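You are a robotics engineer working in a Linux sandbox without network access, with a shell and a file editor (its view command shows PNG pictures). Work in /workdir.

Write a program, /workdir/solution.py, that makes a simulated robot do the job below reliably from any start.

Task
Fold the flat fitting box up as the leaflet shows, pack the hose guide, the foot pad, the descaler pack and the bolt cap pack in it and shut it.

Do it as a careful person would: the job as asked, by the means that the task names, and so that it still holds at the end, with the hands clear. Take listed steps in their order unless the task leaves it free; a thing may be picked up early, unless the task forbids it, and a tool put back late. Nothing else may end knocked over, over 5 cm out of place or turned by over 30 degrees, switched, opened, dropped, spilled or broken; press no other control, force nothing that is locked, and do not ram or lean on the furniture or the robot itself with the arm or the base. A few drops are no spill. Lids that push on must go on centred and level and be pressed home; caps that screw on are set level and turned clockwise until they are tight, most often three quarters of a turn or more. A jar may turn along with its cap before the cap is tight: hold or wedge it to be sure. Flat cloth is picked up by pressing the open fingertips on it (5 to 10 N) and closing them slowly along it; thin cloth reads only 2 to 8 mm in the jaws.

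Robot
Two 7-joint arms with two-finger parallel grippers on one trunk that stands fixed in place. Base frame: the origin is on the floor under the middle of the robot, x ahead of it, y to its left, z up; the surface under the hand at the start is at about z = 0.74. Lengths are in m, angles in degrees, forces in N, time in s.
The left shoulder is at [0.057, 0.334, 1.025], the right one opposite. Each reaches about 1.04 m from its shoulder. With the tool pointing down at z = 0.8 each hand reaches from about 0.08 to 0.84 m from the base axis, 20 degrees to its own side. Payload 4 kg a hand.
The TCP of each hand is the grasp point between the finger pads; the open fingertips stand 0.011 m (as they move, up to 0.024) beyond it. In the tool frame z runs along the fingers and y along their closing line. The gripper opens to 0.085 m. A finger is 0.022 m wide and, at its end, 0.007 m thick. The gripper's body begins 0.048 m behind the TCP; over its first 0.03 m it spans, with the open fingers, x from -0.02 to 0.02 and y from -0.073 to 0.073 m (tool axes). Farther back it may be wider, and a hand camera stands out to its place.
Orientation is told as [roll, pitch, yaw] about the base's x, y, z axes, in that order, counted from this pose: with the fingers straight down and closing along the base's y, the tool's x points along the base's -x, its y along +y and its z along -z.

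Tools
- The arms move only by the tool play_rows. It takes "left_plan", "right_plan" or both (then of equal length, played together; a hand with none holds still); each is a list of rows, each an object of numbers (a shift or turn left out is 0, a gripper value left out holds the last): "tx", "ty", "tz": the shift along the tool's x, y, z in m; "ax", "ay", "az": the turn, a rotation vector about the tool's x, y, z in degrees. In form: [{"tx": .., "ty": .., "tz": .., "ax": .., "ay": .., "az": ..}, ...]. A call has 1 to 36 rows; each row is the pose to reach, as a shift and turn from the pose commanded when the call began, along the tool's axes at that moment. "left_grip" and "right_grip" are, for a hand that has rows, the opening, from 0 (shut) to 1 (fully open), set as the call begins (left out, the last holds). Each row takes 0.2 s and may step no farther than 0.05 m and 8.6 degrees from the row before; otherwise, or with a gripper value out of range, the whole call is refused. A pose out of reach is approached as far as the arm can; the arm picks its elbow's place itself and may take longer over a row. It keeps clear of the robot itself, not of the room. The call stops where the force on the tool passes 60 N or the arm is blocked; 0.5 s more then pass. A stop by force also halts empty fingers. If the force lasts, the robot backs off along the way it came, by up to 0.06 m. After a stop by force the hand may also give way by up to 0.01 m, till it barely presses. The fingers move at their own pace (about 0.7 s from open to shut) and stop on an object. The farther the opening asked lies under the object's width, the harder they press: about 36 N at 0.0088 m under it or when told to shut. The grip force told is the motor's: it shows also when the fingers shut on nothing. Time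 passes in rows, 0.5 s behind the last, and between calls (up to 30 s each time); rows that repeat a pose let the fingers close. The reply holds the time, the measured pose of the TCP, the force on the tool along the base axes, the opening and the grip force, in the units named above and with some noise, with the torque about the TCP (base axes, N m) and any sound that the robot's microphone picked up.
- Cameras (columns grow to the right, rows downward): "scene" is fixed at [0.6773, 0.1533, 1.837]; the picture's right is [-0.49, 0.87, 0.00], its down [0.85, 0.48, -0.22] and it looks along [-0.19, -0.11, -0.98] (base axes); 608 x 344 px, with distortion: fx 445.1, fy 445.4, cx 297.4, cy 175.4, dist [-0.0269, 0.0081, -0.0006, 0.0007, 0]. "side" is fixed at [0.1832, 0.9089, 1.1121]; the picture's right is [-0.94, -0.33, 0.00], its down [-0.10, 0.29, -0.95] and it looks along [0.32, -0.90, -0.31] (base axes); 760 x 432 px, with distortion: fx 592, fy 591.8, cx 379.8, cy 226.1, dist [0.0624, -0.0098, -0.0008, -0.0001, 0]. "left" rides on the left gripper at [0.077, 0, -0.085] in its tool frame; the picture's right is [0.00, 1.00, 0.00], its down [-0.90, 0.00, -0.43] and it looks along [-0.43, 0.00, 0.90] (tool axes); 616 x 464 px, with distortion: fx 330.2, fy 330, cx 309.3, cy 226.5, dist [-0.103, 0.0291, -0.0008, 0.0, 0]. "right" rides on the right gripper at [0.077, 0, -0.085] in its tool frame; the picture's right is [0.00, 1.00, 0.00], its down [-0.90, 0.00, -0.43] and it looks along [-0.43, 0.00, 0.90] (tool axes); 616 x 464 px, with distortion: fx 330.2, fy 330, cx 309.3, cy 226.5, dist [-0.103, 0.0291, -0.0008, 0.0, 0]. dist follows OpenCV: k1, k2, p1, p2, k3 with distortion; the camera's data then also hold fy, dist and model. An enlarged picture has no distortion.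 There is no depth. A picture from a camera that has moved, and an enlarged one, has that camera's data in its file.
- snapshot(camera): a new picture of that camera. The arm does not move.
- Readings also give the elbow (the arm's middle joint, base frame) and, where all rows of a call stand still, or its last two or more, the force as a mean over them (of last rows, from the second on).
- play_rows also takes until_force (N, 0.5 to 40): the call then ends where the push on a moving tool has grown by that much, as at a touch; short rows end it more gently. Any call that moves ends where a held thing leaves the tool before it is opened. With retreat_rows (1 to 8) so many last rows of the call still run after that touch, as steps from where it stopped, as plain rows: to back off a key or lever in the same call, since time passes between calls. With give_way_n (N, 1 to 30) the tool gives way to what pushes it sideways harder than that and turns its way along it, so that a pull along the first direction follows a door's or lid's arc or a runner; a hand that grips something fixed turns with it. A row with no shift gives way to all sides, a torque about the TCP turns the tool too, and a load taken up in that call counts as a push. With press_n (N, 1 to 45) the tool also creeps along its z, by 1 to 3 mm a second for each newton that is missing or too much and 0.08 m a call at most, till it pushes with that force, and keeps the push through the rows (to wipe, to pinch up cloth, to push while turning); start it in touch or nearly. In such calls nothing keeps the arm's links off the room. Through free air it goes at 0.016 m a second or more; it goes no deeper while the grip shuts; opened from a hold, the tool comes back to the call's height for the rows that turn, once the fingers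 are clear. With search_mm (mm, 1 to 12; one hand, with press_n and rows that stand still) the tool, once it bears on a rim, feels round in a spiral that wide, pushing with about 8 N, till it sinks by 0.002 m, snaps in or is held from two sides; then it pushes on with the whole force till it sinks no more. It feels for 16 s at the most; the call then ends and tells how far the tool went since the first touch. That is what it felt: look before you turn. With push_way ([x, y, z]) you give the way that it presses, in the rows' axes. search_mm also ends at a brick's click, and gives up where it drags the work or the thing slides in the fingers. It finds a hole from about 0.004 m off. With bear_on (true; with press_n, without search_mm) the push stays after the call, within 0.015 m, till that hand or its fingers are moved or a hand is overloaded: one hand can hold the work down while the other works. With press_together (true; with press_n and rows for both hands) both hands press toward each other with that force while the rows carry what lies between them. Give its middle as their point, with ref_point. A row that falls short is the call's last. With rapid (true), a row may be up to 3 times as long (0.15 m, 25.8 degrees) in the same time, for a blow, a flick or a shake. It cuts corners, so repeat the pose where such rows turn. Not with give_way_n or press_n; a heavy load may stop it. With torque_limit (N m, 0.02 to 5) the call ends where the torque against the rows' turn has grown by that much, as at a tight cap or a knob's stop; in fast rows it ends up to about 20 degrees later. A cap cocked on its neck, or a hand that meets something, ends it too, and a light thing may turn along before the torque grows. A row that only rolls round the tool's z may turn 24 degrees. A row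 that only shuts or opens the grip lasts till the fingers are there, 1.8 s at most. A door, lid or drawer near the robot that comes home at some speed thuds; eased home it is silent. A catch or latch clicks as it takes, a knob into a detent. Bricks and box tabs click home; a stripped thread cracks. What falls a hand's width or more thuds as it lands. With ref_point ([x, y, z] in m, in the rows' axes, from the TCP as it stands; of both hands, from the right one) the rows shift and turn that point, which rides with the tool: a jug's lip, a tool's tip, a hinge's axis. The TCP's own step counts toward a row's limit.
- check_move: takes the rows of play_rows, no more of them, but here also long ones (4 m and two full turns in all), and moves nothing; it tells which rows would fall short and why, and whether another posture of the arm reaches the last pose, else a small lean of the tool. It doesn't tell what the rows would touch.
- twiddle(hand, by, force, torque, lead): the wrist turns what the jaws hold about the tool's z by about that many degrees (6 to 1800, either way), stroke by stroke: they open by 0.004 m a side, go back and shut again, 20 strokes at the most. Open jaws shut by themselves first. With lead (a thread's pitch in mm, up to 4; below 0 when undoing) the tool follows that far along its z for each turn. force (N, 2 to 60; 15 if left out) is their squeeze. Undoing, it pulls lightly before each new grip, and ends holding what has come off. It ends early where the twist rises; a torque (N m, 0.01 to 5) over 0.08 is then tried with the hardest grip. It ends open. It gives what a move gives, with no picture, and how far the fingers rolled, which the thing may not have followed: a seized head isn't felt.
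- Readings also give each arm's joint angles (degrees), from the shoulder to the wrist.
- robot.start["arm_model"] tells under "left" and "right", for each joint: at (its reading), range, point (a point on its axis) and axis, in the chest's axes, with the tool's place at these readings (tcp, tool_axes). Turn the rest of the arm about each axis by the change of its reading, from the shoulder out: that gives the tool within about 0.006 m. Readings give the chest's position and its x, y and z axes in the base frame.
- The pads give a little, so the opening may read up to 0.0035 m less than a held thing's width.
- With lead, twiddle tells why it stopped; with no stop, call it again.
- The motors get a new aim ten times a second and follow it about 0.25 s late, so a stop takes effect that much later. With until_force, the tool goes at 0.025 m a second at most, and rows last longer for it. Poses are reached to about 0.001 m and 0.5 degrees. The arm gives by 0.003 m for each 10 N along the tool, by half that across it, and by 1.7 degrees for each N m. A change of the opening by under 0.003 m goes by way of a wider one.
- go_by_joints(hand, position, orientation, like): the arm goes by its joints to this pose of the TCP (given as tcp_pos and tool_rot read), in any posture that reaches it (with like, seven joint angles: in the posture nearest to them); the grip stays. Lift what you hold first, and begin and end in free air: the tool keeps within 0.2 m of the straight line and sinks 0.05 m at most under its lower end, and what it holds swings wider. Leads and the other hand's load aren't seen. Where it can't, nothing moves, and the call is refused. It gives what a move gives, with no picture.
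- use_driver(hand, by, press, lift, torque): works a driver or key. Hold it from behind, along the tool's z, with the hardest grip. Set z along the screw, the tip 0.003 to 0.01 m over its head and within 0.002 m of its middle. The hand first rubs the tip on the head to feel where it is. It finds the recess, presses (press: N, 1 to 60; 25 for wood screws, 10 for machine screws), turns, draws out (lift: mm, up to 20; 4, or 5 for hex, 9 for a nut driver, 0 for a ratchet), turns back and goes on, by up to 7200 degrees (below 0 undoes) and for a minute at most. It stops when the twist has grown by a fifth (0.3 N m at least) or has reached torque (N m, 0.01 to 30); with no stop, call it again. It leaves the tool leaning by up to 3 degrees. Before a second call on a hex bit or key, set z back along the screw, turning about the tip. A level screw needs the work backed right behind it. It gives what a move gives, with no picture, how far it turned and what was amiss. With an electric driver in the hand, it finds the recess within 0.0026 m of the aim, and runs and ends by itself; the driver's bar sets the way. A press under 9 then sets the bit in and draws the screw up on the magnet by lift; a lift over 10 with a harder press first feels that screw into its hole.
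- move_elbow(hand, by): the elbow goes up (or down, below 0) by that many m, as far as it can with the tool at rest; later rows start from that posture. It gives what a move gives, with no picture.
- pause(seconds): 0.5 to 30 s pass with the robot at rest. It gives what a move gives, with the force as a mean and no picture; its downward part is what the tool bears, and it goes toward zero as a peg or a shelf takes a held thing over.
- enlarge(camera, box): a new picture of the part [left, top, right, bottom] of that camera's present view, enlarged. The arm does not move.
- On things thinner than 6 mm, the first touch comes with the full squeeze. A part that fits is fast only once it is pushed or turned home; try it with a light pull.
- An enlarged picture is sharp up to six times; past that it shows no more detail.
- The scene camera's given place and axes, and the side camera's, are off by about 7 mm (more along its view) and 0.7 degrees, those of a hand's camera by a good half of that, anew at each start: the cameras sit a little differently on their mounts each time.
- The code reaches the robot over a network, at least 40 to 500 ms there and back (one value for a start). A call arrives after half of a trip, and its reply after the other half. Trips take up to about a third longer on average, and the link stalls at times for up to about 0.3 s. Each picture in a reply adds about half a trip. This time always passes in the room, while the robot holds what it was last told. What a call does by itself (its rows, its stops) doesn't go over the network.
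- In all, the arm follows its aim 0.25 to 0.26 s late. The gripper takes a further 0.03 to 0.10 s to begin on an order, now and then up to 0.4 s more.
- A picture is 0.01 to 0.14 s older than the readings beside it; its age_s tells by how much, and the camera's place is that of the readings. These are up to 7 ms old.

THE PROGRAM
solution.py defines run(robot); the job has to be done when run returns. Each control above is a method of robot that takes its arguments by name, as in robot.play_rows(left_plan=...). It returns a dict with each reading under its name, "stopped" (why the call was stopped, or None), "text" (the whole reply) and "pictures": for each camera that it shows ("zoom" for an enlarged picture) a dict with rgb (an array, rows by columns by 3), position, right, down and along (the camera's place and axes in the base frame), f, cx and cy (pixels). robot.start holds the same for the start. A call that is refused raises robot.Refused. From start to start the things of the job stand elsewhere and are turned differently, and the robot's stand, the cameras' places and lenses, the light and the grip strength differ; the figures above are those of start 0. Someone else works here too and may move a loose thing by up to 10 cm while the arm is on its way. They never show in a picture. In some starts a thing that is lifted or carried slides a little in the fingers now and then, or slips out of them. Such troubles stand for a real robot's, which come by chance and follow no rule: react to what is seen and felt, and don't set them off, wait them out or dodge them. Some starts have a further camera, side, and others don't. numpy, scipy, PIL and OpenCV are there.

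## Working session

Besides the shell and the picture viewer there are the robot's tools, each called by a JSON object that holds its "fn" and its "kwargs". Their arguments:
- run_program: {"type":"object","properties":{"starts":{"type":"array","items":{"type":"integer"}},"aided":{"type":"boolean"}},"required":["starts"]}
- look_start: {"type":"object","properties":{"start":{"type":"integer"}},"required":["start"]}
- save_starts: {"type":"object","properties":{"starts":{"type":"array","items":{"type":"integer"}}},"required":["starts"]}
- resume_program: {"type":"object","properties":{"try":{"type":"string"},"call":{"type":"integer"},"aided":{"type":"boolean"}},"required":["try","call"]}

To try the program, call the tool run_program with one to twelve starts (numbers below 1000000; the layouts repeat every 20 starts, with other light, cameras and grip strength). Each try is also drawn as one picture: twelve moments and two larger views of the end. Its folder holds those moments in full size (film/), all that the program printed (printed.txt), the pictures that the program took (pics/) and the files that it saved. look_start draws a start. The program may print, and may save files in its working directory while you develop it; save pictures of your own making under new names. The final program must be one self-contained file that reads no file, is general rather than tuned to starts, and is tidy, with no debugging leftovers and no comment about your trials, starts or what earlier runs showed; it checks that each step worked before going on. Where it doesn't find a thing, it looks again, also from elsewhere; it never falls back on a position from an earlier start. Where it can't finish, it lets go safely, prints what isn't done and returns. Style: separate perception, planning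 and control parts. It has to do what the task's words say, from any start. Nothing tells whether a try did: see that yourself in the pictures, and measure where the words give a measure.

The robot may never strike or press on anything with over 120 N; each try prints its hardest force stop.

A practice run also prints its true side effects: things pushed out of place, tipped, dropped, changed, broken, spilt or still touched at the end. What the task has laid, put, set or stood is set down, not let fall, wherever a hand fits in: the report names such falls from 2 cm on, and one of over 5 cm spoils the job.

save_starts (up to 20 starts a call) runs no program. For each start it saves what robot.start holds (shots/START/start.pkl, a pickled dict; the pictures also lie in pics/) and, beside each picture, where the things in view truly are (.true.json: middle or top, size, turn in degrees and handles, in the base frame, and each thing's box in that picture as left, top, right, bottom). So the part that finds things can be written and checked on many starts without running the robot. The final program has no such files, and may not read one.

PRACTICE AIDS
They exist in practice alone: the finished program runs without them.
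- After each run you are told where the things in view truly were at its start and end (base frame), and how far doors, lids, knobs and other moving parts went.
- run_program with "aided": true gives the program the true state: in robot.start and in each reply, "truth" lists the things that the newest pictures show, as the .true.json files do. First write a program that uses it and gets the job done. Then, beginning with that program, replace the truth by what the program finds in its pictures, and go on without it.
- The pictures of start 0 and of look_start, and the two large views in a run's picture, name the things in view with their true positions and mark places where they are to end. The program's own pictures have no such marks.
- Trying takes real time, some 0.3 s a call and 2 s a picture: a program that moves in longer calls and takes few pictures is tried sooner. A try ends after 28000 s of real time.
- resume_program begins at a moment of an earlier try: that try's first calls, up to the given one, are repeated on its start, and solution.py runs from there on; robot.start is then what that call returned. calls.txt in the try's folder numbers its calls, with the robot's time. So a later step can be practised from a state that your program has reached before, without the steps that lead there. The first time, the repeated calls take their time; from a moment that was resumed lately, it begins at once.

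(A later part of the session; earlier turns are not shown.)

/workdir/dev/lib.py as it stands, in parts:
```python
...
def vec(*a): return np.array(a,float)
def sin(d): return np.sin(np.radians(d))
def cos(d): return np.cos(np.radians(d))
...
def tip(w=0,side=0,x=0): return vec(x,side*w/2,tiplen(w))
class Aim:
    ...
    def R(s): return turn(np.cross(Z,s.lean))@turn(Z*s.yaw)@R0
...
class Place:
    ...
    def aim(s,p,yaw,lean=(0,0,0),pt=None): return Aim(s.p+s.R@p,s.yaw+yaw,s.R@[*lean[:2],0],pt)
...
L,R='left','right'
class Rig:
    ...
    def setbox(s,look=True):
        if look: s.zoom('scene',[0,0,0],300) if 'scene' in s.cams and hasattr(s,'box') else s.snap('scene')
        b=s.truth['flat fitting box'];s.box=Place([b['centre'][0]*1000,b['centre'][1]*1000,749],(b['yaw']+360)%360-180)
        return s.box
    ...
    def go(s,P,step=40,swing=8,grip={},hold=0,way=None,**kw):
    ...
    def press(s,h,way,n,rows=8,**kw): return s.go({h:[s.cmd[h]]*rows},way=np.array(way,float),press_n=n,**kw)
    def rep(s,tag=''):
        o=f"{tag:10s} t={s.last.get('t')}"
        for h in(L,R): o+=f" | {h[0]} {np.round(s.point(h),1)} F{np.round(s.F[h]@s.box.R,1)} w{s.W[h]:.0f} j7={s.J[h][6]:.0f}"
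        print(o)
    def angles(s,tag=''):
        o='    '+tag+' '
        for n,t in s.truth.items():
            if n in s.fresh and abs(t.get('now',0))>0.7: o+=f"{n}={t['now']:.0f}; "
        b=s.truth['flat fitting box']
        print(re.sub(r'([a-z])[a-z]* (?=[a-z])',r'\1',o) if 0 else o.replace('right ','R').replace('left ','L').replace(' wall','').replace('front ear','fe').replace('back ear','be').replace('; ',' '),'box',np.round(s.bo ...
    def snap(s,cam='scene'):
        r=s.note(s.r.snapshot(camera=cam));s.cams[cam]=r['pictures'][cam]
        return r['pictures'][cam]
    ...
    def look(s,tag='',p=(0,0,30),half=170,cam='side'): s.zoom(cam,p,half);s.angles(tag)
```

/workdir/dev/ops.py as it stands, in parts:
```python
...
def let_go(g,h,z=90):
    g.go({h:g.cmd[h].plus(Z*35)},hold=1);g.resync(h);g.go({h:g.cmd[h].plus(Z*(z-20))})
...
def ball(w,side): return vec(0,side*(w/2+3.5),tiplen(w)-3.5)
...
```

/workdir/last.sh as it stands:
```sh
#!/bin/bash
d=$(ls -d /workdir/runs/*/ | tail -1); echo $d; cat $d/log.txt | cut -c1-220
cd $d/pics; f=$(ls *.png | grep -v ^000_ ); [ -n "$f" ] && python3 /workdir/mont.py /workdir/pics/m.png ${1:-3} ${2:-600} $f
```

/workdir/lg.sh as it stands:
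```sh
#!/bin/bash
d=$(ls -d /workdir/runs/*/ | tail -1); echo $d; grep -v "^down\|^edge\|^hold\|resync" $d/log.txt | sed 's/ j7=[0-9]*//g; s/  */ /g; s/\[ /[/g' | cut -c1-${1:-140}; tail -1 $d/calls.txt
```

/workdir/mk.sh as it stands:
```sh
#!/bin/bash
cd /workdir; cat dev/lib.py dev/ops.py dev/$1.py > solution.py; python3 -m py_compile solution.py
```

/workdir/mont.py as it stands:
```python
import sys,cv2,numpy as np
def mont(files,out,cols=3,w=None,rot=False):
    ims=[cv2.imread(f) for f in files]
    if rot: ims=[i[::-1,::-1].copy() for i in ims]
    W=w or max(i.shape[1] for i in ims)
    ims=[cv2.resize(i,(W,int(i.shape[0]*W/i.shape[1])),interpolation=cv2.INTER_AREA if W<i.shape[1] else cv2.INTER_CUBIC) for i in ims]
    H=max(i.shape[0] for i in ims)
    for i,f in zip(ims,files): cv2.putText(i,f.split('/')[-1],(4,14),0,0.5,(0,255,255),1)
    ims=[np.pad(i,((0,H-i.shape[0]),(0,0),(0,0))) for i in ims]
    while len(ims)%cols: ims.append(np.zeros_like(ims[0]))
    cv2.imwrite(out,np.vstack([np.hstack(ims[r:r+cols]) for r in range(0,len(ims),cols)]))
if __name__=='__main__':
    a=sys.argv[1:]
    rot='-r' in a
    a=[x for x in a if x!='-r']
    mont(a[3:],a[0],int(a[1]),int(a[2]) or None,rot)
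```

```bash
cd /workdir; ./lg.sh 160; ./last.sh 4 480 >/dev/null
```

```text
/workdir/runs/028_start0/
 start Rbe=85 Lbe=85 Rside=89 Lside=87 Rfe=88 Lfe=85 box [0. 0. 1.] 0.0 0
lifted t=173.7 | l [0.6 180.3 33. ] F[0.3 12.9 5.5] w86 | r [-2.9 -34.5 3.6] F[-3.6 -3.2 39.3] w0
 lifted Rbe=85 Lbe=85 Rside=89 inner=22 top=16 Rfe=88 Lfe=85 box [0. 0. 1.] 0.0 0
hooked t=175.2 | l [1.1 169.9 43.8] F[-3.1 12.5 10.4] w86 | r [-2.8 -34.7 3.6] F[-3.2 -5.1 39.1] w0
90 t=177.6 | l [0.9 80.3 92.9] F[0.2 1.2 1.7] w85 | r [-2.7 -34.8 3.6] F[-3.5 -3.6 39.4] w0
 90 Rbe=85 Lbe=85 Rside=89 Lside=87 inner=55 top=15 Lfe=86 front=58 box [1. -0.1 1. ] 0.0 0
 free Rbe=85 Lbe=85 Rside=89 Lside=87 inner=27 top=4 Lfe=85 front=26 box [1. -0.1 1. ] 0.0 0
behind t=183.5 | l [0.7 165.5 56.5] F[-0. -0.2 0. ] w46 | r [-2.3 -34.5 3.6] F[-3. -3.4 39.2] w0
 behind Rbe=85 Lbe=85 Rside=89 Lside=87 inner=28 top=4 Lfe=85 front=28 box [1. -0.1 1. ] 0.0 0
88 t=185.7 | l [1. 65.7 94.3] F[-0.3 1. 0.5] w46 | r [-2.3 -34.6 3.6] F[-2.9 -3.2 39. ] w0
 88 Rbe=85 Lbe=85 Rside=89 inner=39 top=9 Rfe=89 Lfe=89 front=83 box [1. -0.1 1. ] 0.0 0
90,145 t=187.0 | l [1.6 51.9 86.2] F[0. 0.5 1.7] w46 | r [-2.3 -34.5 3.6] F[-3.2 -3.5 38.8] w0
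 90,145 Rbe=85 Lbe=85 Rside=89 inner=45 top=11 Rfe=90 Lfe=90 front=90 box [1. -0.1 1. ] 0.0 0
88,165 t=188.3 | l [1.5 46.6 76.2] F[0.8 0.1 3.4] w46 | r [-2.2 -34.5 3.6] F[-2.5 -3.1 38.8] w0
 88,165 Rbe=85 Lbe=85 Rside=89 inner=56 top=16 Rfe=90 Lfe=90 front=90 box [1. -0.1 1. ] 0.0 0
87,180 t=189.7 | l [1.7 44.8 67.1] F[1.3 -0.4 4.1] w47 | r [-2.2 -34.4 3.6] F[-2.7 -3. 38.9] w0
 87,180 Rbe=85 Lbe=85 Rside=89 inner=71 top=17 Rfe=90 Lfe=90 front=90 box [1. -0.1 1. ] 0.0 0
87,195 t=191.0 | l [1.5 45.2 56.3] F[1.6 0.1 3.4] w46 | r [-2.2 -34.4 3.6] F[-2.5 -3.4 38.7] w0
 87,195 Rbe=85 Lbe=85 Rside=89 inner=90 top=17 Rfe=90 Lfe=90 front=90 box [1. -0.1 1. ] 0.0 0
88,210 t=192.3 | l [0.7 46.6 47.5] F[0.9 -0.3 3.5] w46 | r [-2.2 -34.4 3.6] F[-2.5 -2.9 38.8] w0
 88,210 Rbe=85 Lbe=85 Rside=89 inner=105 top=16 Rfe=90 Lfe=90 front=90 box [1. -0.1 1. ] 0.0 0
89,222 t=193.7 | l [0.4 49.2 39.9] F[0.3 -0.4 3.8] w46 | r [-2.1 -34.3 3.6] F[-2.9 -2.7 38.1] w0
 89,222 Rbe=85 Lbe=85 Rside=89 inner=118 top=15 Rfe=90 Lfe=90 front=89 box [1. -0.1 1. ] 0.0 0
144 193.7 s enlarge
```

View /workdir/pics/m.png

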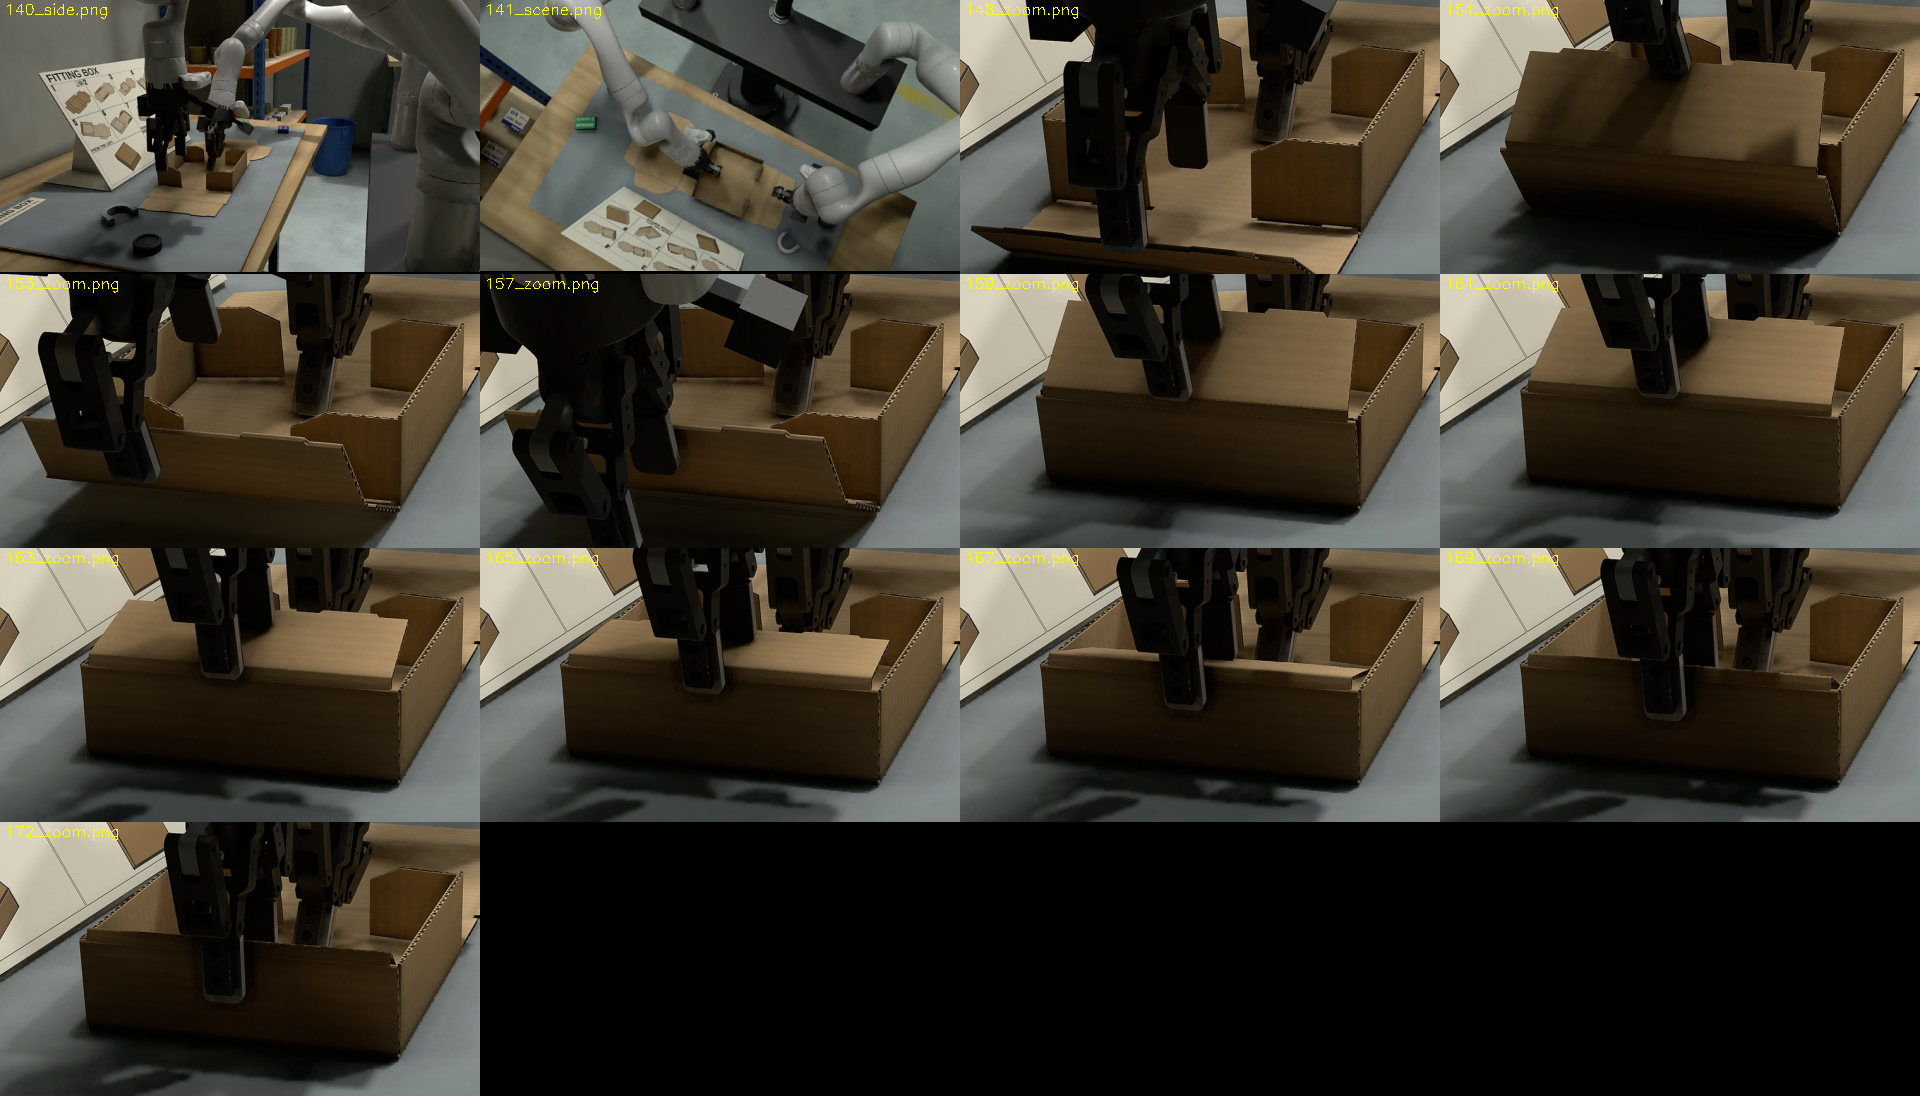

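```bash
cd /workdir; cat > dev/e3.py <<'E'
def run(robot):
    g=Rig(robot);g.snap('side');b=g.setbox();g.angles('start')
    lk=lambda t:(g.rep(t),g.look(t,(0,80,40),110))
    B=lambda v,z,w:b.aim([0,v,z],0,Y*0,tip(w))
    for v,z,w in((76,30,46),(76,28,38),(76,26,31),(77,25,25),(77,24,19),(78,24,13),(78,24,0)):
        g.go({L:B(v,z,w)},grip={L:w},hold=4);lk(f'w{w}')
    for z in(20,16,12,8):
        g.go({L:B(78,z,0)},hold=2);lk(f'z{z}')
E
./mk.sh e3
```

```text
(no output)
```

{"fn": "resume_program", "kwargs": {"try": "028_start0", "call": 143, "aided": true}}

```text
start 0: the program ran to its end; ended at 212 s after 24 calls; force stops 0; side effects: fitbox is still touched; fitbox front is still touched; fitbox inner is still touched; picture: runs/029_start0/film.png
truly, at the start (base frame, m): flat fitting box middle [0.544, 0.112, 0.75], turned -177.0 degrees; hose guide middle [0.635, 0.36, 0.757], turned -113.0 degrees; flat fitting box inside top [0.544, 0.11, 0.752], turned -177.0 degrees; foot pad middle [0.516, 0.437, 0.757], turned 99.0 degrees; descaler pack middle [0.615, -0.373, 0.757], turned -59.0 degrees; bolt cap pack middle [0.46, -0.355, 0.757], turned 102.0 degrees; flat fitting box inner wall middle [0.535, 0.279, 0.75], turned to -0.0 degrees (shut 90.0, open 0.0); flat fitting box wall top middle [0.537, 0.25, 0.75], turned to -0.0 degrees (shut 90.0, open 0.0); flat fitting box right front ear middle [0.423, 0.213, 0.75], turned to -0.0 degrees (shut 90.0, open 0.0); flat fitting box front wall middle [0.538, 0.22, 0.75], turned to -0.0 degrees (shut 90.0, open 0.0); flat fitting box right side middle [0.428, 0.106, 0.75], turned to -0.0 degrees (shut 90.0, open 0.0); flat fitting box left front ear middle [0.654, 0.225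, 0.75], turned to -0.0 degrees (shut 90.0, open 0.0); flat fitting box right lid wing middle [0.45, -0.108, 0.75], turned to 0.0 degrees (shut 90.0, open 0.0); flat fitting box left side middle [0.659, 0.118, 0.75], turned to -0.0 degrees (shut 90.0, open 0.0); flat fitting box lid flap middle [0.56, -0.197, 0.75], turned to 0.0 degrees (shut 90.0, open 0.0); flat fitting box lid middle [0.555, -0.099, 0.75], turned to 0.0 degrees (shut 90.0, open 0.0)
truly, at the end (base frame, m): flat fitting box middle [0.555, 0.119, 0.75], turned -174.0 degrees; hose guide middle [0.635, 0.36, 0.757], turned -113.0 degrees; flat fitting box inside top [0.555, 0.117, 0.752], turned -174.0 degrees; foot pad middle [0.516, 0.437, 0.757], turned 99.0 degrees; descaler pack middle [0.616, -0.373, 0.757], turned -60.0 degrees; bolt cap pack middle [0.461, -0.355, 0.757], turned 102.0 degrees; flat fitting box wall top middle [0.546, 0.197, 0.805], turned to 59.4 degrees (shut 90.0, open 0.0); flat fitting box inner wall middle [0.546, 0.194, 0.781], turned to 120.1 degrees (shut 90.0, open 0.0); flat fitting box front wall middle [0.546, 0.2, 0.777], turned to 90.5 degrees (shut 90.0, open 0.0); flat fitting box right front ear middle [0.487, 0.19, 0.777], turned to 90.0 degrees (shut 90.0, open 0.0); flat fitting box left front ear middle [0.606, 0.203, 0.777], turned to 90.0 degrees (shut 90.0, open 0.0); flat fitting box back wall middle [0.566, 0.011, 0.751], turned to 0.3 degrees (shut 90.0, open 0.0); flat fitting box right back ear middle [0.504, 0.032, 0.777], turned to 85.3 degrees (shut 90.0, open 0.0); flat fitting box left back ear middle [0.623, 0.045, 0.777], turned to 84.8 degrees (shut 90.0, open 0.0); fitting box kit board middle [0.638, 0.048, 0.744], turned -87.0 degrees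; flat fitting box right side middle [0.466, 0.109, 0.777], turned to 89.6 degrees (shut 90.0, open 0.0)
truly, parts that move: flat fitting box inner wall turns from 90 (shut) to 0 (open) degrees: -0 at the start, -0 to 134 on the way, 120.1 at the end; flat fitting box wall top turns from 90 (shut) to 0 (open) degrees: -0 at the start, -0 to 59.4 on the way, 59.4 at the end; flat fitting box right front ear turns from 90 (shut) to 0 (open) degrees: -0 at the start, -0 to 90 on the way, 90 at the end; flat fitting box front wall turns from 90 (shut) to 0 (open) degrees: -0 at the start, -0.2 to 90.6 on the way, 90.5 at the end; flat fitting box right side turns from 90 (shut) to 0 (open) degrees: -0 at the start, -0 to 89.6 on the way, 89.6 at the end; flat fitting box left front ear turns from 90 (shut) to 0 (open) degrees: -0 at the start, -0 to 90 on the way, 90 at the end; flat fitting box right lid wing turns from 90 (shut) to 0 (open) degrees: 0 at the start, 0 to 0 on the way, 0 at the end; flat fitting box left side turns from 90 (shut) to 0 (open) degrees: -0 at the start, -0 to 87.3 on the way, 87.1 at the end
```

```bash
cd /workdir; ./lg.sh 160; ./last.sh 4 480 >/dev/null
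```

```text
/workdir/runs/029_start0/
 start top=15 inner=118 front=89 Rbe=85 Rfe=90 Lfe=90 Lbe=85 Rside=89 box [0. 0. 1.] 0.0 0
w46 t=195.5 | l [-0.3 75.2 31.5] F[-0.1 -0.7 3.1] w47 | r [-3. -34.1 3.7] F[-2.5 -2.9 38.5] w0
 w46 top=14 inner=123 front=88 Rbe=85 Rfe=90 Lfe=89 Lbe=85 Rside=89 box [0. 0. 1.] 0.0 0
w38 t=197.4 | l [-0.2 73.8 28.8] F[0.1 -3. 1.2] w39 | r [-2.9 -34. 3.7] F[-2.6 -2.5 38.8] w0
 w38 top=14 inner=128 front=89 Rbe=85 Rfe=90 Lfe=90 Lbe=85 Rside=89 box [0. 0. 1.] 0.0 0
w31 t=199.2 | l [-0.2 73.1 27. ] F[-0.4 -4.2 0.8] w32 | r [-2.8 -33.8 3.7] F[-2.1 -2.7 38.5] w0
 w31 top=14 inner=133 front=90 Rbe=85 Rfe=90 Lfe=90 Lbe=85 Rside=89 box [0. 0. 1.] 0.0 0
w25 t=200.9 | l [-0.1 72.1 25.4] F[0.4 -7.1 -0.2] w25 | r [-2.7 -33.7 3.7] F[-2. -2.3 38.5] w0
 w25 top=16 inner=134 front=90 Rbe=85 Rfe=90 Lfe=90 Lbe=85 Rside=89 box [0.1 1. 1. ] 0.0 0
w19 t=202.8 | l [-0.2 72.8 25. ] F[-0.2 -5.8 2.2] w22 | r [-2.9 -33.4 3.6] F[-1.7 -1.5 38.3] w0
 w19 top=21 inner=133 front=90 Rbe=85 Rfe=90 Lfe=90 Lbe=85 Rside=89 box [0.1 1. 1. ] 0.0 0
w13 t=204.6 | l [-0.2 75.4 24.7] F[-0.5 -4.8 1.9] w17 | r [-2.9 -33.3 3.6] F[-1.5 -1.4 38.3] w0
 w13 top=34 inner=130 front=90 Rbe=85 Rfe=90 Lfe=90 Lbe=85 Rside=89 box [0.1 1. 1. ] 0.0 0
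w0 t=206.5 | l [-0.1 78.3 25.2] F[-1.5 -1.3 2.5] w11 | r [-2.8 -33.2 3.6] F[-1.3 -1.2 38. ] w0
 w0 top=50 inner=125 front=91 Rbe=85 Rfe=90 Lfe=90 Lbe=85 Rside=89 box [0.1 1. 1. ] 0.0 0
z20 t=207.8 | l [0. 79.3 24.5] F[-3.5 0.8 8.5] w9 | r [-2.7 -33.2 3.6] F[-1.2 -1.1 37.9] w0
 z20 top=57 inner=122 front=91 Rbe=85 Rfe=90 Lfe=90 Lbe=85 Rside=90 box [0.1 1. 1. ] 0.0 0
z16 t=209.1 | l [0. 79.3 24.4] F[-6.4 2.6 15.3] w9 | r [-2.7 -33.2 3.6] F[-0.8 -1. 37.5] w0
 z16 top=58 inner=121 front=90 Rbe=85 Rfe=90 Lfe=90 Lbe=85 Rside=90 box [0.1 1. 1. ] 0.0 0
z12 t=210.4 | l [0.2 79.2 24.3] F[-6.5 3.9 23.3] w9 | r [-2.6 -33.3 3.6] F[-1.4 -1.9 38.3] w0
 z12 top=59 inner=121 front=90 Rbe=85 Rfe=90 Lfe=90 Lbe=85 Rside=90 box [0.1 1. 1. ] 0.0 0
z8 t=211.8 | l [0.3 79.3 24.3] F[-7.8 5.4 28.6] w9 | r [-2.5 -33.3 3.6] F[-1.9 -2.6 39.4] w0
 z8 top=59 inner=120 front=90 Rbe=85 Rfe=90 Lfe=90 Lbe=85 Rside=90 box [1.1 0.9 1. ] 0.0 0
167 211.9 s enlarge
```

View /workdir/pics/m.png

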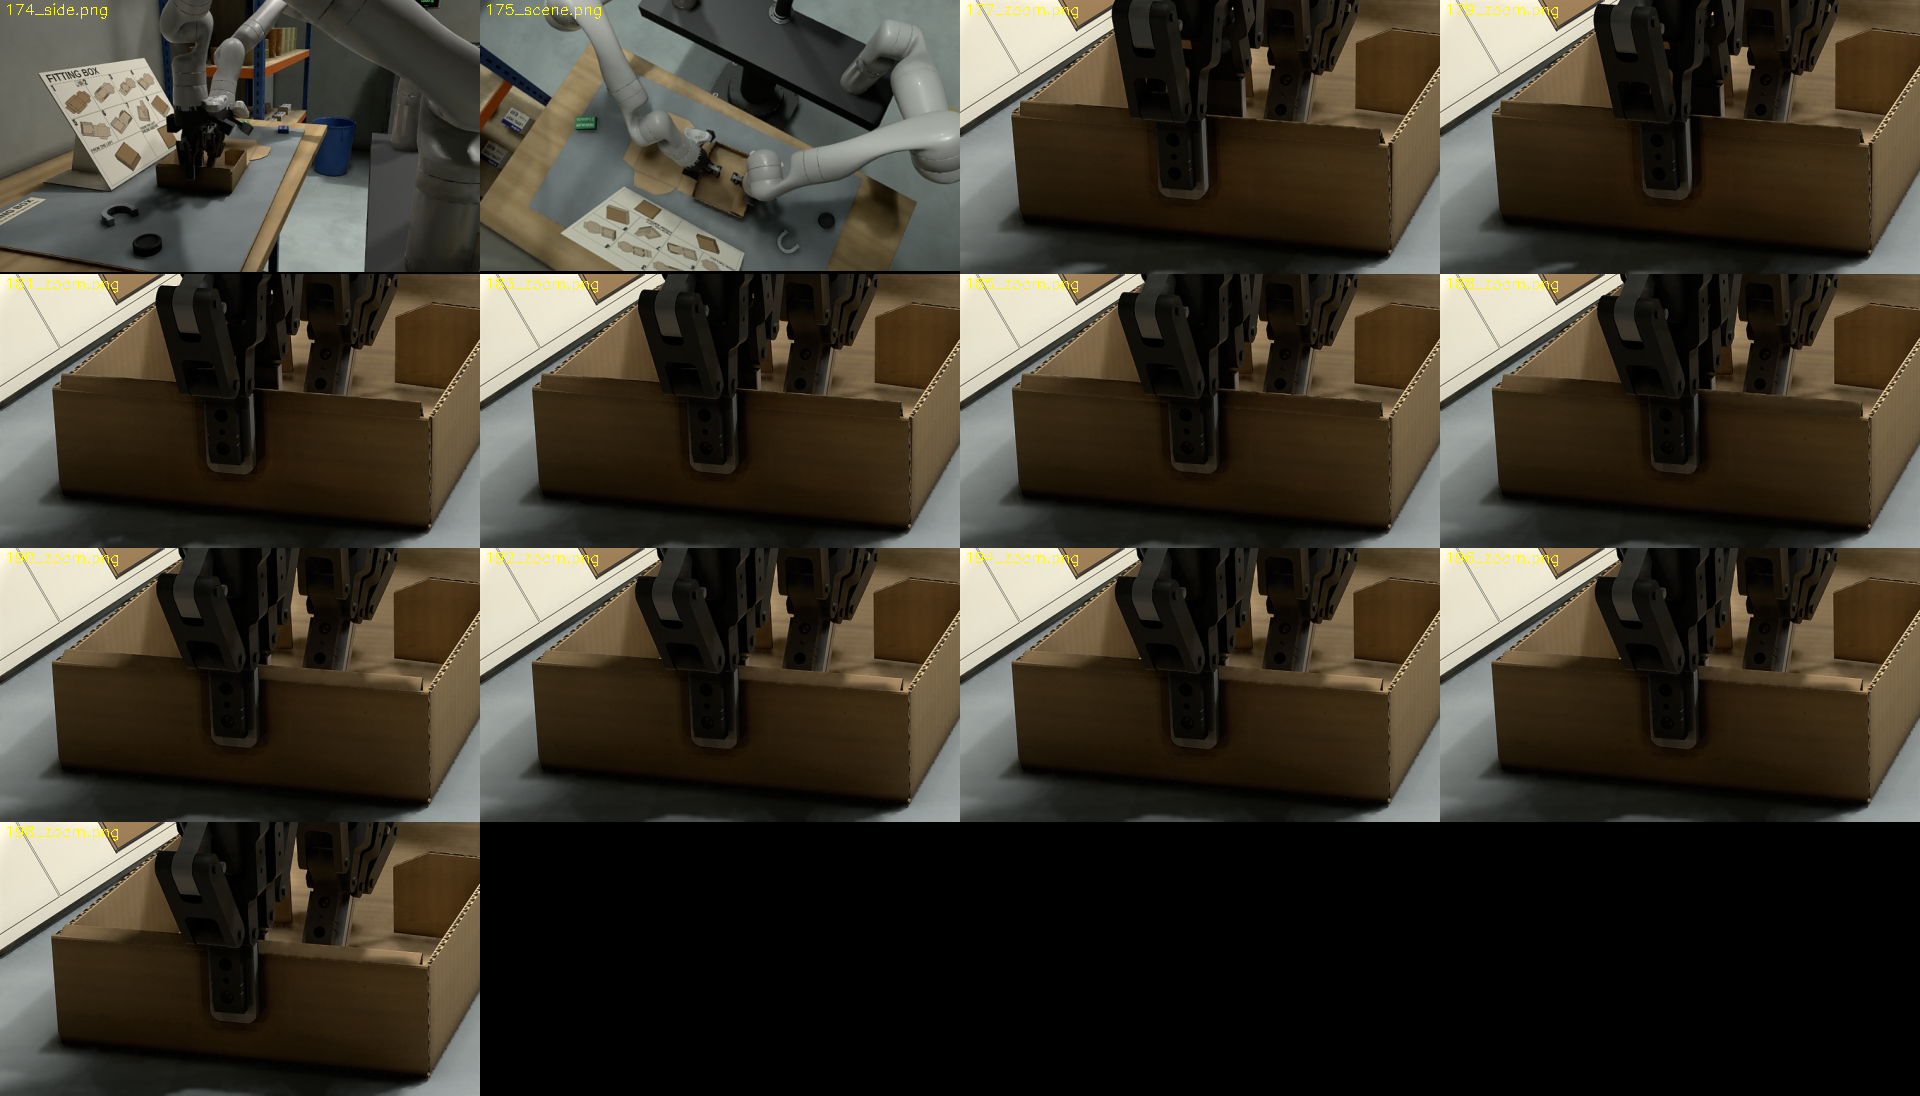

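```bash
cd /workdir; ls runs | tail -3; cat runs/029_start0/calls.txt | tail -26
```

```text
027_start0
028_start0
029_start0
142 192.4 s enlarge
143 193.7 s play_rows
144 193.7 s snapshot
145 193.9 s snapshot
146 195.5 s play_rows
147 195.6 s enlarge
148 197.4 s play_rows
149 197.5 s enlarge
150 199.2 s play_rows
151 199.2 s enlarge
152 200.9 s play_rows
153 201.0 s enlarge
154 202.8 s play_rows
155 202.9 s enlarge
156 204.6 s play_rows
157 204.6 s enlarge
158 206.5 s play_rows
159 206.6 s enlarge
160 207.8 s play_rows
161 207.9 s enlarge
162 209.1 s play_rows
163 209.2 s enlarge
164 210.4 s play_rows
165 210.5 s enlarge
166 211.8 s play_rows
167 211.9 s enlarge
```

```bash
cd /workdir; grep -n "" runs/028_start0/calls.txt | sed -n 115,135p; cat > dev/e3.py <<'E'
def run(robot):
    g=Rig(robot);g.snap('side');b=g.setbox();g.angles('start')
    lk=lambda t:(g.rep(t),g.look(t,(0,80,40),130))
    w=46;U=52
    B=lambda v,z,al,w=w:b.aim([U,v,z],0,Y*al+X*0,ball(w,-1))
    g.go({L:B(200,100,25)},grip={L:w},hold=4)
    g.go({L:[B(190,60,20),B(165,58,20)]})
    def arc(cv,cz,r,a,al): return B(cv+r*cos(a)+5.5*sin(a),cz+r*sin(a)-5.5*cos(a),al)
    def on(f,d,al,r=38): return arc(81.5+53*cos(f)+6.9*cos(f+12),1.5+53*sin(f)+6.9*sin(f+12),r,d,al)
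    g.go({L:[on(f,f+38,20) for f in(35,50,65,80,88)]+[on(*a) for a in((90,145,15),(88,165,10),(87,180,10),(87,195,8),(88,210,4),(89,222,0))]},hold=2);lk('rolled')
    C=lambda v,z,w:b.aim([U,v,z],0,Y*0,tip(w))
    for v,z,w in((75,28,34),(76,25,22),(77,24,12)):
        g.go({L:C(v,z,w)},grip={L:w},hold=3);lk(f'w{w}')
    let_go(g,R,100)
    D=lambda z:b.aim([-52,77,z],0,-X*20)
    g.go({R:[b.aim([-70,0,110],0,-X*20-Y*10),D(100),D(70)]},hold=2);lk('over')
    for n in(10,20,30,40):
        g.press(R,-Z,n,rows=6);lk(f'p{n}')
    g.go({R:D(100)},hold=1)
    g.go({L:C(77,24,30)},grip={L:30},hold=3);lk('open')
E
./mk.sh e3
```

```text
115:115 163.7 s snapshot
116:116 163.8 s snapshot
117:117 165.3 s play_rows
118:118 166.7 s play_rows
119:119 168.7 s play_rows
120:120 171.7 s play_rows
121:121 173.7 s play_rows
122:122 173.8 s enlarge
123:123 175.2 s play_rows
124:124 177.6 s play_rows
125:125 177.7 s enlarge
126:126 180.2 s play_rows
127:127 180.2 s enlarge
128:128 182.1 s play_rows
129:129 183.5 s play_rows
130:130 183.6 s enlarge
131:131 185.7 s play_rows
132:132 185.8 s enlarge
133:133 187.0 s play_rows
134:134 187.1 s enlarge
135:135 188.3 s play_rows
```

{"fn": "resume_program", "kwargs": {"try": "028_start0", "call": 126, "aided": true}}

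```text
start 0: the program ran to its end; ended at 207 s after 27 calls; force stops 0; side effects: fitbox roll is still touched; fitbox inner is still touched; picture: runs/030_start0/film.png
truly, at the start (base frame, m): flat fitting box middle [0.544, 0.112, 0.75], turned -177.0 degrees; hose guide middle [0.635, 0.36, 0.757], turned -113.0 degrees; flat fitting box inside top [0.544, 0.11, 0.752], turned -177.0 degrees; foot pad middle [0.516, 0.437, 0.757], turned 99.0 degrees; descaler pack middle [0.615, -0.373, 0.757], turned -59.0 degrees; bolt cap pack middle [0.46, -0.355, 0.757], turned 102.0 degrees; flat fitting box inner wall middle [0.535, 0.279, 0.75], turned to -0.0 degrees (shut 90.0, open 0.0); flat fitting box wall top middle [0.537, 0.25, 0.75], turned to -0.0 degrees (shut 90.0, open 0.0); flat fitting box right front ear middle [0.423, 0.213, 0.75], turned to -0.0 degrees (shut 90.0, open 0.0); flat fitting box front wall middle [0.538, 0.22, 0.75], turned to -0.0 degrees (shut 90.0, open 0.0); flat fitting box right side middle [0.428, 0.106, 0.75], turned to -0.0 degrees (shut 90.0, open 0.0); flat fitting box left front ear middle [0.654, 0.225, 0.75], turned to -0.0 degrees (shut 90.0, open 0.0); flat fitting box right lid wing middle [0.45, -0.108, 0.75], turned to 0.0 degrees (shut 90.0, open 0.0); flat fitting box left side middle [0.659, 0.118, 0.75], turned to -0.0 degrees (shut 90.0, open 0.0); flat fitting box lid flap middle [0.56, -0.197, 0.75], turned to 0.0 degrees (shut 90.0, open 0.0); flat fitting box lid middle [0.555, -0.099, 0.75], turned to 0.0 degrees (shut 90.0, open 0.0)
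truly, at the end (base frame, m): flat fitting box middle [0.554, 0.117, 0.75], turned -174.0 degrees; hose guide middle [0.635, 0.36, 0.757], turned -113.0 degrees; flat fitting box inside top [0.554, 0.116, 0.752], turned -174.0 degrees; foot pad middle [0.516, 0.437, 0.757], turned 99.0 degrees; descaler pack middle [0.616, -0.373, 0.757], turned -60.0 degrees; bolt cap pack middle [0.461, -0.355, 0.757], turned 102.0 degrees; flat fitting box left front ear middle [0.606, 0.202, 0.778], turned to 89.6 degrees (shut 90.0, open 0.0); flat fitting box wall top middle [0.546, 0.196, 0.806], turned to 54.1 degrees (shut 90.0, open 0.0); flat fitting box inner wall middle [0.547, 0.184, 0.783], turned to 104.3 degrees (shut 90.0, open 0.0); flat fitting box front wall middle [0.545, 0.199, 0.777], turned to 89.2 degrees (shut 90.0, open 0.0); flat fitting box right front ear middle [0.486, 0.189, 0.777], turned to 89.6 degrees (shut 90.0, open 0.0); flat fitting box left side middle [0.643, 0.127, 0.777], turned to 88.8 degrees (shut 90.0, open 0.0); flat fitting box right side middle [0.465, 0.108, 0.777], turned to 89.3 degrees (shut 90.0, open 0.0); flat fitting box left back ear middle [0.623, 0.043, 0.778], turned to 84.6 degrees (shut 90.0, open 0.0); fitting box kit board middle [0.638, 0.048, 0.744], turned -87.0 degrees; flat fitting box right back ear middle [0.503, 0.031, 0.777], turned to 85.2 degrees (shut 90.0, open 0.0)
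truly, parts that move: flat fitting box inner wall turns from 90 (shut) to 0 (open) degrees: -0 at the start, -0 to 132.6 on the way, 104.3 at the end; flat fitting box wall top turns from 90 (shut) to 0 (open) degrees: -0 at the start, -0 to 69.9 on the way, 54.1 at the end; flat fitting box right front ear turns from 90 (shut) to 0 (open) degrees: -0 at the start, -0 to 89.9 on the way, 89.6 at the end; flat fitting box front wall turns from 90 (shut) to 0 (open) degrees: -0 at the start, -0.2 to 90.5 on the way, 89.2 at the end; flat fitting box right side turns from 90 (shut) to 0 (open) degrees: -0 at the start, -0 to 89.3 on the way, 89.3 at the end; flat fitting box left front ear turns from 90 (shut) to 0 (open) degrees: -0 at the start, -0 to 89.9 on the way, 89.6 at the end; flat fitting box right lid wing turns from 90 (shut) to 0 (open) degrees: 0 at the start, 0 to 0 on the way, 0 at the end; flat fitting box left side turns from 90 (shut) to 0 (open) degrees: -0 at the start, -0 to 88.8 on the way, 88.8 at the end
```

```bash
cd /workdir; ./lg.sh 160; ./last.sh 4 480 >/dev/null
```

```text
/workdir/runs/030_start0/
 start inner=27 Rbe=85 Lbe=85 top=4 Rside=89 Lside=87 front=26 Lfe=85 box [0. 0. 1.] 0.0 0
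rolled t=186.4 | l [52.5 47.7 40.6] F[-0.1 0.2 3.3] w46 | r [-3.2 -34.2 3.6] F[-3. -3.7 38.9] w0
 rolled inner=116 Rbe=85 Lbe=85 top=15 Rside=89 Lside=87 front=90 Lfe=90 box [0. 0. 1.] 0.0 0
w34 t=188.0 | l [53.1 72.3 28. ] F[-0.2 -1.1 2.8] w35 | r [-3.1 -34.2 3.6] F[-3. -3.1 38.5] w0
 w34 inner=130 Rbe=85 Lbe=85 top=14 Rside=89 Lside=87 front=90 Lfe=90 box [0. 0. 1.] 0.0 0
w22 t=189.5 | l [53.1 71. 25.6] F[0.5 -4.4 2.9] w24 | r [-3.1 -34.1 3.6] F[-2.7 -2.7 38.6] w0
 w22 inner=133 Rbe=85 Lbe=85 top=18 Rside=89 Lside=88 front=90 Lfe=90 box [0. 0. 1.] 0.0 0
w12 t=191.0 | l [53.3 74.6 25.4] F[0.9 -2.8 4.6] w17 | r [-3. -34. 3.6] F[-2.4 -2.7 38.5] w0
 w12 inner=129 Rbe=85 Lbe=85 top=34 Rside=89 Lside=88 front=90 Lfe=90 box [0. 0. 1.] 0.0 0
over t=196.7 | l [53.1 76.2 24.2] F[-0.6 0.4 4.6] w14 | r [-51.8 77.1 70.6] F[-0. 0. -0.8] w0
 over inner=125 Rbe=85 Lbe=85 top=45 Rside=89 Lside=89 front=90 Lfe=90 Rfe=90 box [0. 0. 2.] 0.0 0
p10 t=198.6 | l [53.1 76.6 24. ] F[0.1 1. 3.6] w14 | r [-51.2 78.2 63.3] F[-2.4 -2.1 10.2] w0
 p10 inner=124 Rbe=85 Lbe=85 top=46 Rside=89 Lside=89 front=90 Lfe=90 Rfe=90 box [0. 0. 2.] 0.0 1
p20 t=200.5 | l [53.3 77.2 23.7] F[1.6 1.9 2.8] w13 | r [-51.1 78.8 63.1] F[-4.8 -4.5 20.2] w0
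 p20 inner=123 Rbe=85 Lbe=85 top=48 Rside=89 Lside=89 front=90 Lfe=90 Rfe=90 box [0. 0. 3.] 0.0 1
p30 t=202.4 | l [53.6 78.6 23.5] F[1.6 3.2 2.2] w13 | r [-50.7 81. 62.7] F[-7.7 -5.7 30.9] w0
 p30 inner=122 Rbe=85 Lbe=85 top=52 Rside=89 Lside=89 front=90 Lfe=90 Rfe=90 box [0.1 1. 5. ] 0.0 3
p40 t=204.4 | l [54.1 80. 23.2] F[3.2 4. 2.3] w12 | r [-50.3 81.7 61.4] F[-8.7 -7.4 39.2] w0
 p40 inner=108 Rbe=85 Lbe=85 top=70 Rside=89 Lside=89 front=90 Lfe=90 Rfe=90 box [0.1 1. 6. ] -1.0 4
 STOP stopped in row 3 (left hand): the held thing left the tool; the commanded pose is now the measured one
open t=207.2 | l [52.2 75.6 22.7] F[0.3 -1. 1.5] w30 | r [-51.9 76.5 63.2] F[0.4 1.4 1.7] w0
 open inner=104 Rbe=85 Lbe=85 top=54 Rside=89 Lside=89 front=89 Lfe=90 Rfe=90 box [-0.1 -1. 1. ] 0.0 0
153 207.3 s enlarge
```

```bash
cd /workdir; sed -n 127,153p runs/030_start0/calls.txt | tr '\n' ';'; cat > dev/e3.py <<'E'
def run(robot):
    g=Rig(robot);g.snap('side');b=g.setbox();g.angles('start')
    lk=lambda t:(g.rep(t),g.look(t,(0,80,40),130))
    U=52
    C=lambda v,z,w:b.aim([U,v,z],0,Y*0,tip(w))
    g.go({L:C(73,24,20)},grip={L:20},hold=3);lk('w20')
    D=lambda z,v=76:b.aim([-52,v,z],0,-X*20-Y*0)
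    g.go({R:[D(70)]},hold=2);lk('over')
    way=b.R@vec(0,-0.2,-1);way/=np.linalg.norm(way)
    for n in(10,20,30,40):
        g.press(R,way,n,rows=6,bear_on=True);lk(f'p{n}')
    for v,w in((75,16),(76.5,12),(77.5,8),(77.5,0)):
        g.go({L:C(v,24,w)},grip={L:w},hold=3);lk(f'w{w}')
    g.go({R:D(100)},hold=1)
    g.go({L:C(77,24,30)},grip={L:30},hold=3);lk('open')
E
./mk.sh e3
```

```text
127 180.2 s snapshot;128 180.4 s snapshot;129 182.2 s play_rows;130 183.2 s play_rows;131 186.4 s play_rows;132 186.5 s enlarge;133 188.0 s play_rows;134 188.0 s enlarge;135 189.5 s play_rows;136 189.6 s enlarge;137 191.0 s play_rows;138 191.1 s enlarge;139 192.2 s play_rows;140 193.9 s play_rows;141 196.7 s play_rows;142 196.7 s enlarge;143 198.6 s play_rows;144 198.7 s enlarge;145 200.5 s play_rows;146 200.6 s enlarge;147 202.4 s play_rows;148 202.5 s enlarge;149 204.4 s play_rows;150 204.5 s enlarge;151 205.6 s play_rows;152 207.2 s play_rows;153 207.3 s enlarge;
```

```bash
cd /workdir; sed -i "s/    g.go({R:\[D(70)\]},hold=2);lk('over')/    let_go(g,R,100);g.go({R:[b.aim([-70,0,110],0,-X*20-Y*10),D(100),D(70)]},hold=2);lk('over')/" dev/e3.py; ./mk.sh e3
```

```text
(no output)
```

{"fn": "resume_program", "kwargs": {"try": "030_start0", "call": 135, "aided": true}}

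```text
start 0: the program ran to its end; ended at 213 s after 27 calls; force stops 0; side effects: fitbox inner is still touched; picture: runs/031_start0/film.png
truly, at the start (base frame, m): flat fitting box middle [0.544, 0.112, 0.75], turned -177.0 degrees; hose guide middle [0.635, 0.36, 0.757], turned -113.0 degrees; flat fitting box inside top [0.544, 0.11, 0.752], turned -177.0 degrees; foot pad middle [0.516, 0.437, 0.757], turned 99.0 degrees; descaler pack middle [0.615, -0.373, 0.757], turned -59.0 degrees; bolt cap pack middle [0.46, -0.355, 0.757], turned 102.0 degrees; flat fitting box inner wall middle [0.535, 0.279, 0.75], turned to -0.0 degrees (shut 90.0, open 0.0); flat fitting box wall top middle [0.537, 0.25, 0.75], turned to -0.0 degrees (shut 90.0, open 0.0); flat fitting box right front ear middle [0.423, 0.213, 0.75], turned to -0.0 degrees (shut 90.0, open 0.0); flat fitting box front wall middle [0.538, 0.22, 0.75], turned to -0.0 degrees (shut 90.0, open 0.0); flat fitting box right side middle [0.428, 0.106, 0.75], turned to -0.0 degrees (shut 90.0, open 0.0); flat fitting box left front ear middle [0.654, 0.225, 0.75], turned to -0.0 degrees (shut 90.0, open 0.0); flat fitting box right lid wing middle [0.45, -0.108, 0.75], turned to 0.0 degrees (shut 90.0, open 0.0); flat fitting box left side middle [0.659, 0.118, 0.75], turned to -0.0 degrees (shut 90.0, open 0.0); flat fitting box lid flap middle [0.56, -0.197, 0.75], turned to 0.0 degrees (shut 90.0, open 0.0); flat fitting box lid middle [0.555, -0.099, 0.75], turned to 0.0 degrees (shut 90.0, open 0.0)
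truly, at the end (base frame, m): flat fitting box middle [0.554, 0.123, 0.75], turned -174.0 degrees; hose guide middle [0.635, 0.36, 0.757], turned -113.0 degrees; flat fitting box inside top [0.555, 0.121, 0.752], turned -174.0 degrees; foot pad middle [0.516, 0.437, 0.757], turned 99.0 degrees; descaler pack middle [0.616, -0.373, 0.757], turned -60.0 degrees; bolt cap pack middle [0.461, -0.355, 0.757], turned 102.0 degrees; flat fitting box wall top middle [0.546, 0.203, 0.806], turned to 53.5 degrees (shut 90.0, open 0.0); flat fitting box inner wall middle [0.547, 0.188, 0.785], turned to 99.7 degrees (shut 90.0, open 0.0); flat fitting box front wall middle [0.545, 0.205, 0.777], turned to 87.8 degrees (shut 90.0, open 0.0); flat fitting box right front ear middle [0.486, 0.194, 0.778], turned to 89.4 degrees (shut 90.0, open 0.0); flat fitting box left side middle [0.643, 0.132, 0.777], turned to 88.6 degrees (shut 90.0, open 0.0); flat fitting box right side middle [0.465, 0.113, 0.777], turned to 88.6 degrees (shut 90.0, open 0.0); flat fitting box left back ear middle [0.623, 0.049, 0.778], turned to 84.6 degrees (shut 90.0, open 0.0); fitting box kit board middle [0.638, 0.048, 0.744], turned -87.0 degrees; flat fitting box right back ear middle [0.503, 0.036, 0.778], turned to 85.2 degrees (shut 90.0, open 0.0); flat fitting box back wall middle [0.566, 0.015, 0.75], turned to 0.0 degrees (shut 90.0, open 0.0)
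truly, parts that move: flat fitting box inner wall turns from 90 (shut) to 0 (open) degrees: -0 at the start, -0 to 132.6 on the way, 99.7 at the end; flat fitting box wall top turns from 90 (shut) to 0 (open) degrees: -0 at the start, -0 to 75 on the way, 53.5 at the end; flat fitting box right front ear turns from 90 (shut) to 0 (open) degrees: -0 at the start, -0 to 90 on the way, 89.4 at the end; flat fitting box front wall turns from 90 (shut) to 0 (open) degrees: -0 at the start, -0 to 90.5 on the way, 87.8 at the end; flat fitting box right side turns from 90 (shut) to 0 (open) degrees: -0 at the start, -0 to 89.2 on the way, 88.6 at the end; flat fitting box left front ear turns from 90 (shut) to 0 (open) degrees: -0 at the start, -0 to 89.9 on the way, 89.4 at the end; flat fitting box right lid wing turns from 90 (shut) to 0 (open) degrees: 0 at the start, 0 to 0 on the way, 0 at the end; flat fitting box left side turns from 90 (shut) to 0 (open) degrees: -0 at the start, -0 to 89.1 on the way, 88.6 at the end
```

```bash
cd /workdir; ./lg.sh 160; ./last.sh 4 480 >/dev/null
```

```text
/workdir/runs/031_start0/
 start Lfe=90 inner=133 top=18 front=90 Rbe=85 Lbe=85 Lside=88 Rside=89 box [0. 0. 1.] 0.0 0
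w20 t=191.2 | l [53. 72. 25.5] F[1.7 -3.4 3.7] w23 | r [-3. -34. 3.7] F[-2.7 -2.6 38.7] w0
 w20 Lfe=90 inner=132 top=21 front=90 Rbe=85 Lbe=85 Lside=88 Rside=89 box [0. 0. 1.] 0.0 0
over t=195.9 | l [52.2 74.3 25.3] F[-0.3 -0.7 4.1] w22 | r [-51.7 76.1 71. ] F[0.2 -0.1 -0.7] w0
 over Lfe=90 inner=132 top=23 front=90 Rbe=85 Lbe=85 Lside=88 Rside=89 Rfe=90 box [-0.8 2.1 1. ] 0.0 0
p10 t=197.8 | l [52.2 74.4 25.2] F[0. -0.9 3.6] w22 | r [-51.7 75.4 63.6] F[-2. 0.9 9.5] w0
 p10 Lfe=90 inner=132 top=23 front=90 Rbe=85 Lbe=85 Lside=88 Rside=89 Rfe=90 box [-0.8 2.1 2. ] 0.0 0
p20 t=199.7 | l [52. 74.8 24.8] F[1.3 -0.6 2.5] w21 | r [-51.8 75.7 62.5] F[-3.8 -2.3 20.4] w0
 p20 Lfe=90 inner=132 top=25 front=90 Rbe=85 Lbe=85 Lside=89 Rside=89 Rfe=90 box [-0.8 2.1 2. ] 0.0 0
 STOP stopped in row 3 (left hand): the held thing left the tool; the commanded pose is now the measured one
p30 t=201.1 | l [52. 75.2 24.8] F[0.3 -0.3 0.9] w21 | r [-50.5 71.6 57.6] F[-0.2 -0.6 0.3] w0
 p30 Lfe=90 inner=131 top=26 front=90 Rbe=85 Lbe=85 Lside=89 Rside=89 Rfe=90 box [-1.7 3.2 2. ] 0.0 0
p40 t=203.0 | l [52.4 77.1 24.8] F[2.3 3.2 -0.4] w21 | r [-49.9 74.5 56.9] F[-10.4 -5. 39.1] w0
 p40 Lfe=90 inner=130 top=28 front=90 Rbe=85 Lbe=85 Lside=89 Rside=89 Rfe=90 box [-1.6 4.2 4. ] 0.0 2
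w16 t=204.5 | l [52.8 78.7 24.7] F[1.6 2.3 0.9] w18 | r [-49.5 74.3 56.5] F[-10.7 -5.9 40.4] w0
 w16 Lfe=90 inner=128 top=36 front=90 Rbe=85 Lbe=85 Lside=89 Rside=89 Rfe=90 box [-1.6 4.2 4. ] -1.0 2
 STOP stopped in row 4 (left hand): the held thing left the tool; the commanded pose is now the measured one
w12 t=206.4 | l [53.2 82.8 24.5] F[1.5 3.4 1. ] w13 | r [-48.3 73.1 53. ] F[-10.3 -7.1 38.9] w0
 w12 Lfe=90 inner=106 top=70 front=90 Rbe=85 Lbe=85 Lside=89 Rside=89 Rfe=90 box [-0.6 4.1 6. ] -1.0 3
w8 t=208.0 | l [53.6 81.5 24.7] F[0.9 4.3 0.3] w12 | r [-48. 71.7 53. ] F[-10.5 -9.2 41.4] w0
 w8 Lfe=90 inner=106 top=70 front=90 Rbe=85 Lbe=85 Lside=89 Rside=89 Rfe=90 box [-0.6 4.1 3. ] -1.0 1
w0 t=209.7 | l [54. 82.2 24.8] F[0.7 5.9 1.3] w10 | r [-47.4 70.8 52.2] F[-9.9 -8.7 40.4] w0
 w0 Lfe=90 inner=105 top=75 front=90 Rbe=85 Lbe=85 Lside=89 Rside=89 Rfe=90 box [-0.6 4.1 3. ] -1.0 1
 SHORT right (np.float64(14.693636551292872), np.float64(0.15212886255624122)) [47.6, 51.9, -20.5, 67.6, 39.6, 56.0, 106.3]
open t=212.8 | l [54.1 78.7 24.5] F[-0.2 -0.9 1.6] w30 | r [-50.2 74.1 85.2] F[-0.1 -0. 0. ] w0
 open Lfe=89 inner=100 top=54 front=88 Rbe=85 Lbe=85 Lside=89 Rside=89 Rfe=89 box [0.5 5. 1. ] 0.0 0
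162 212.9 s enlarge
```

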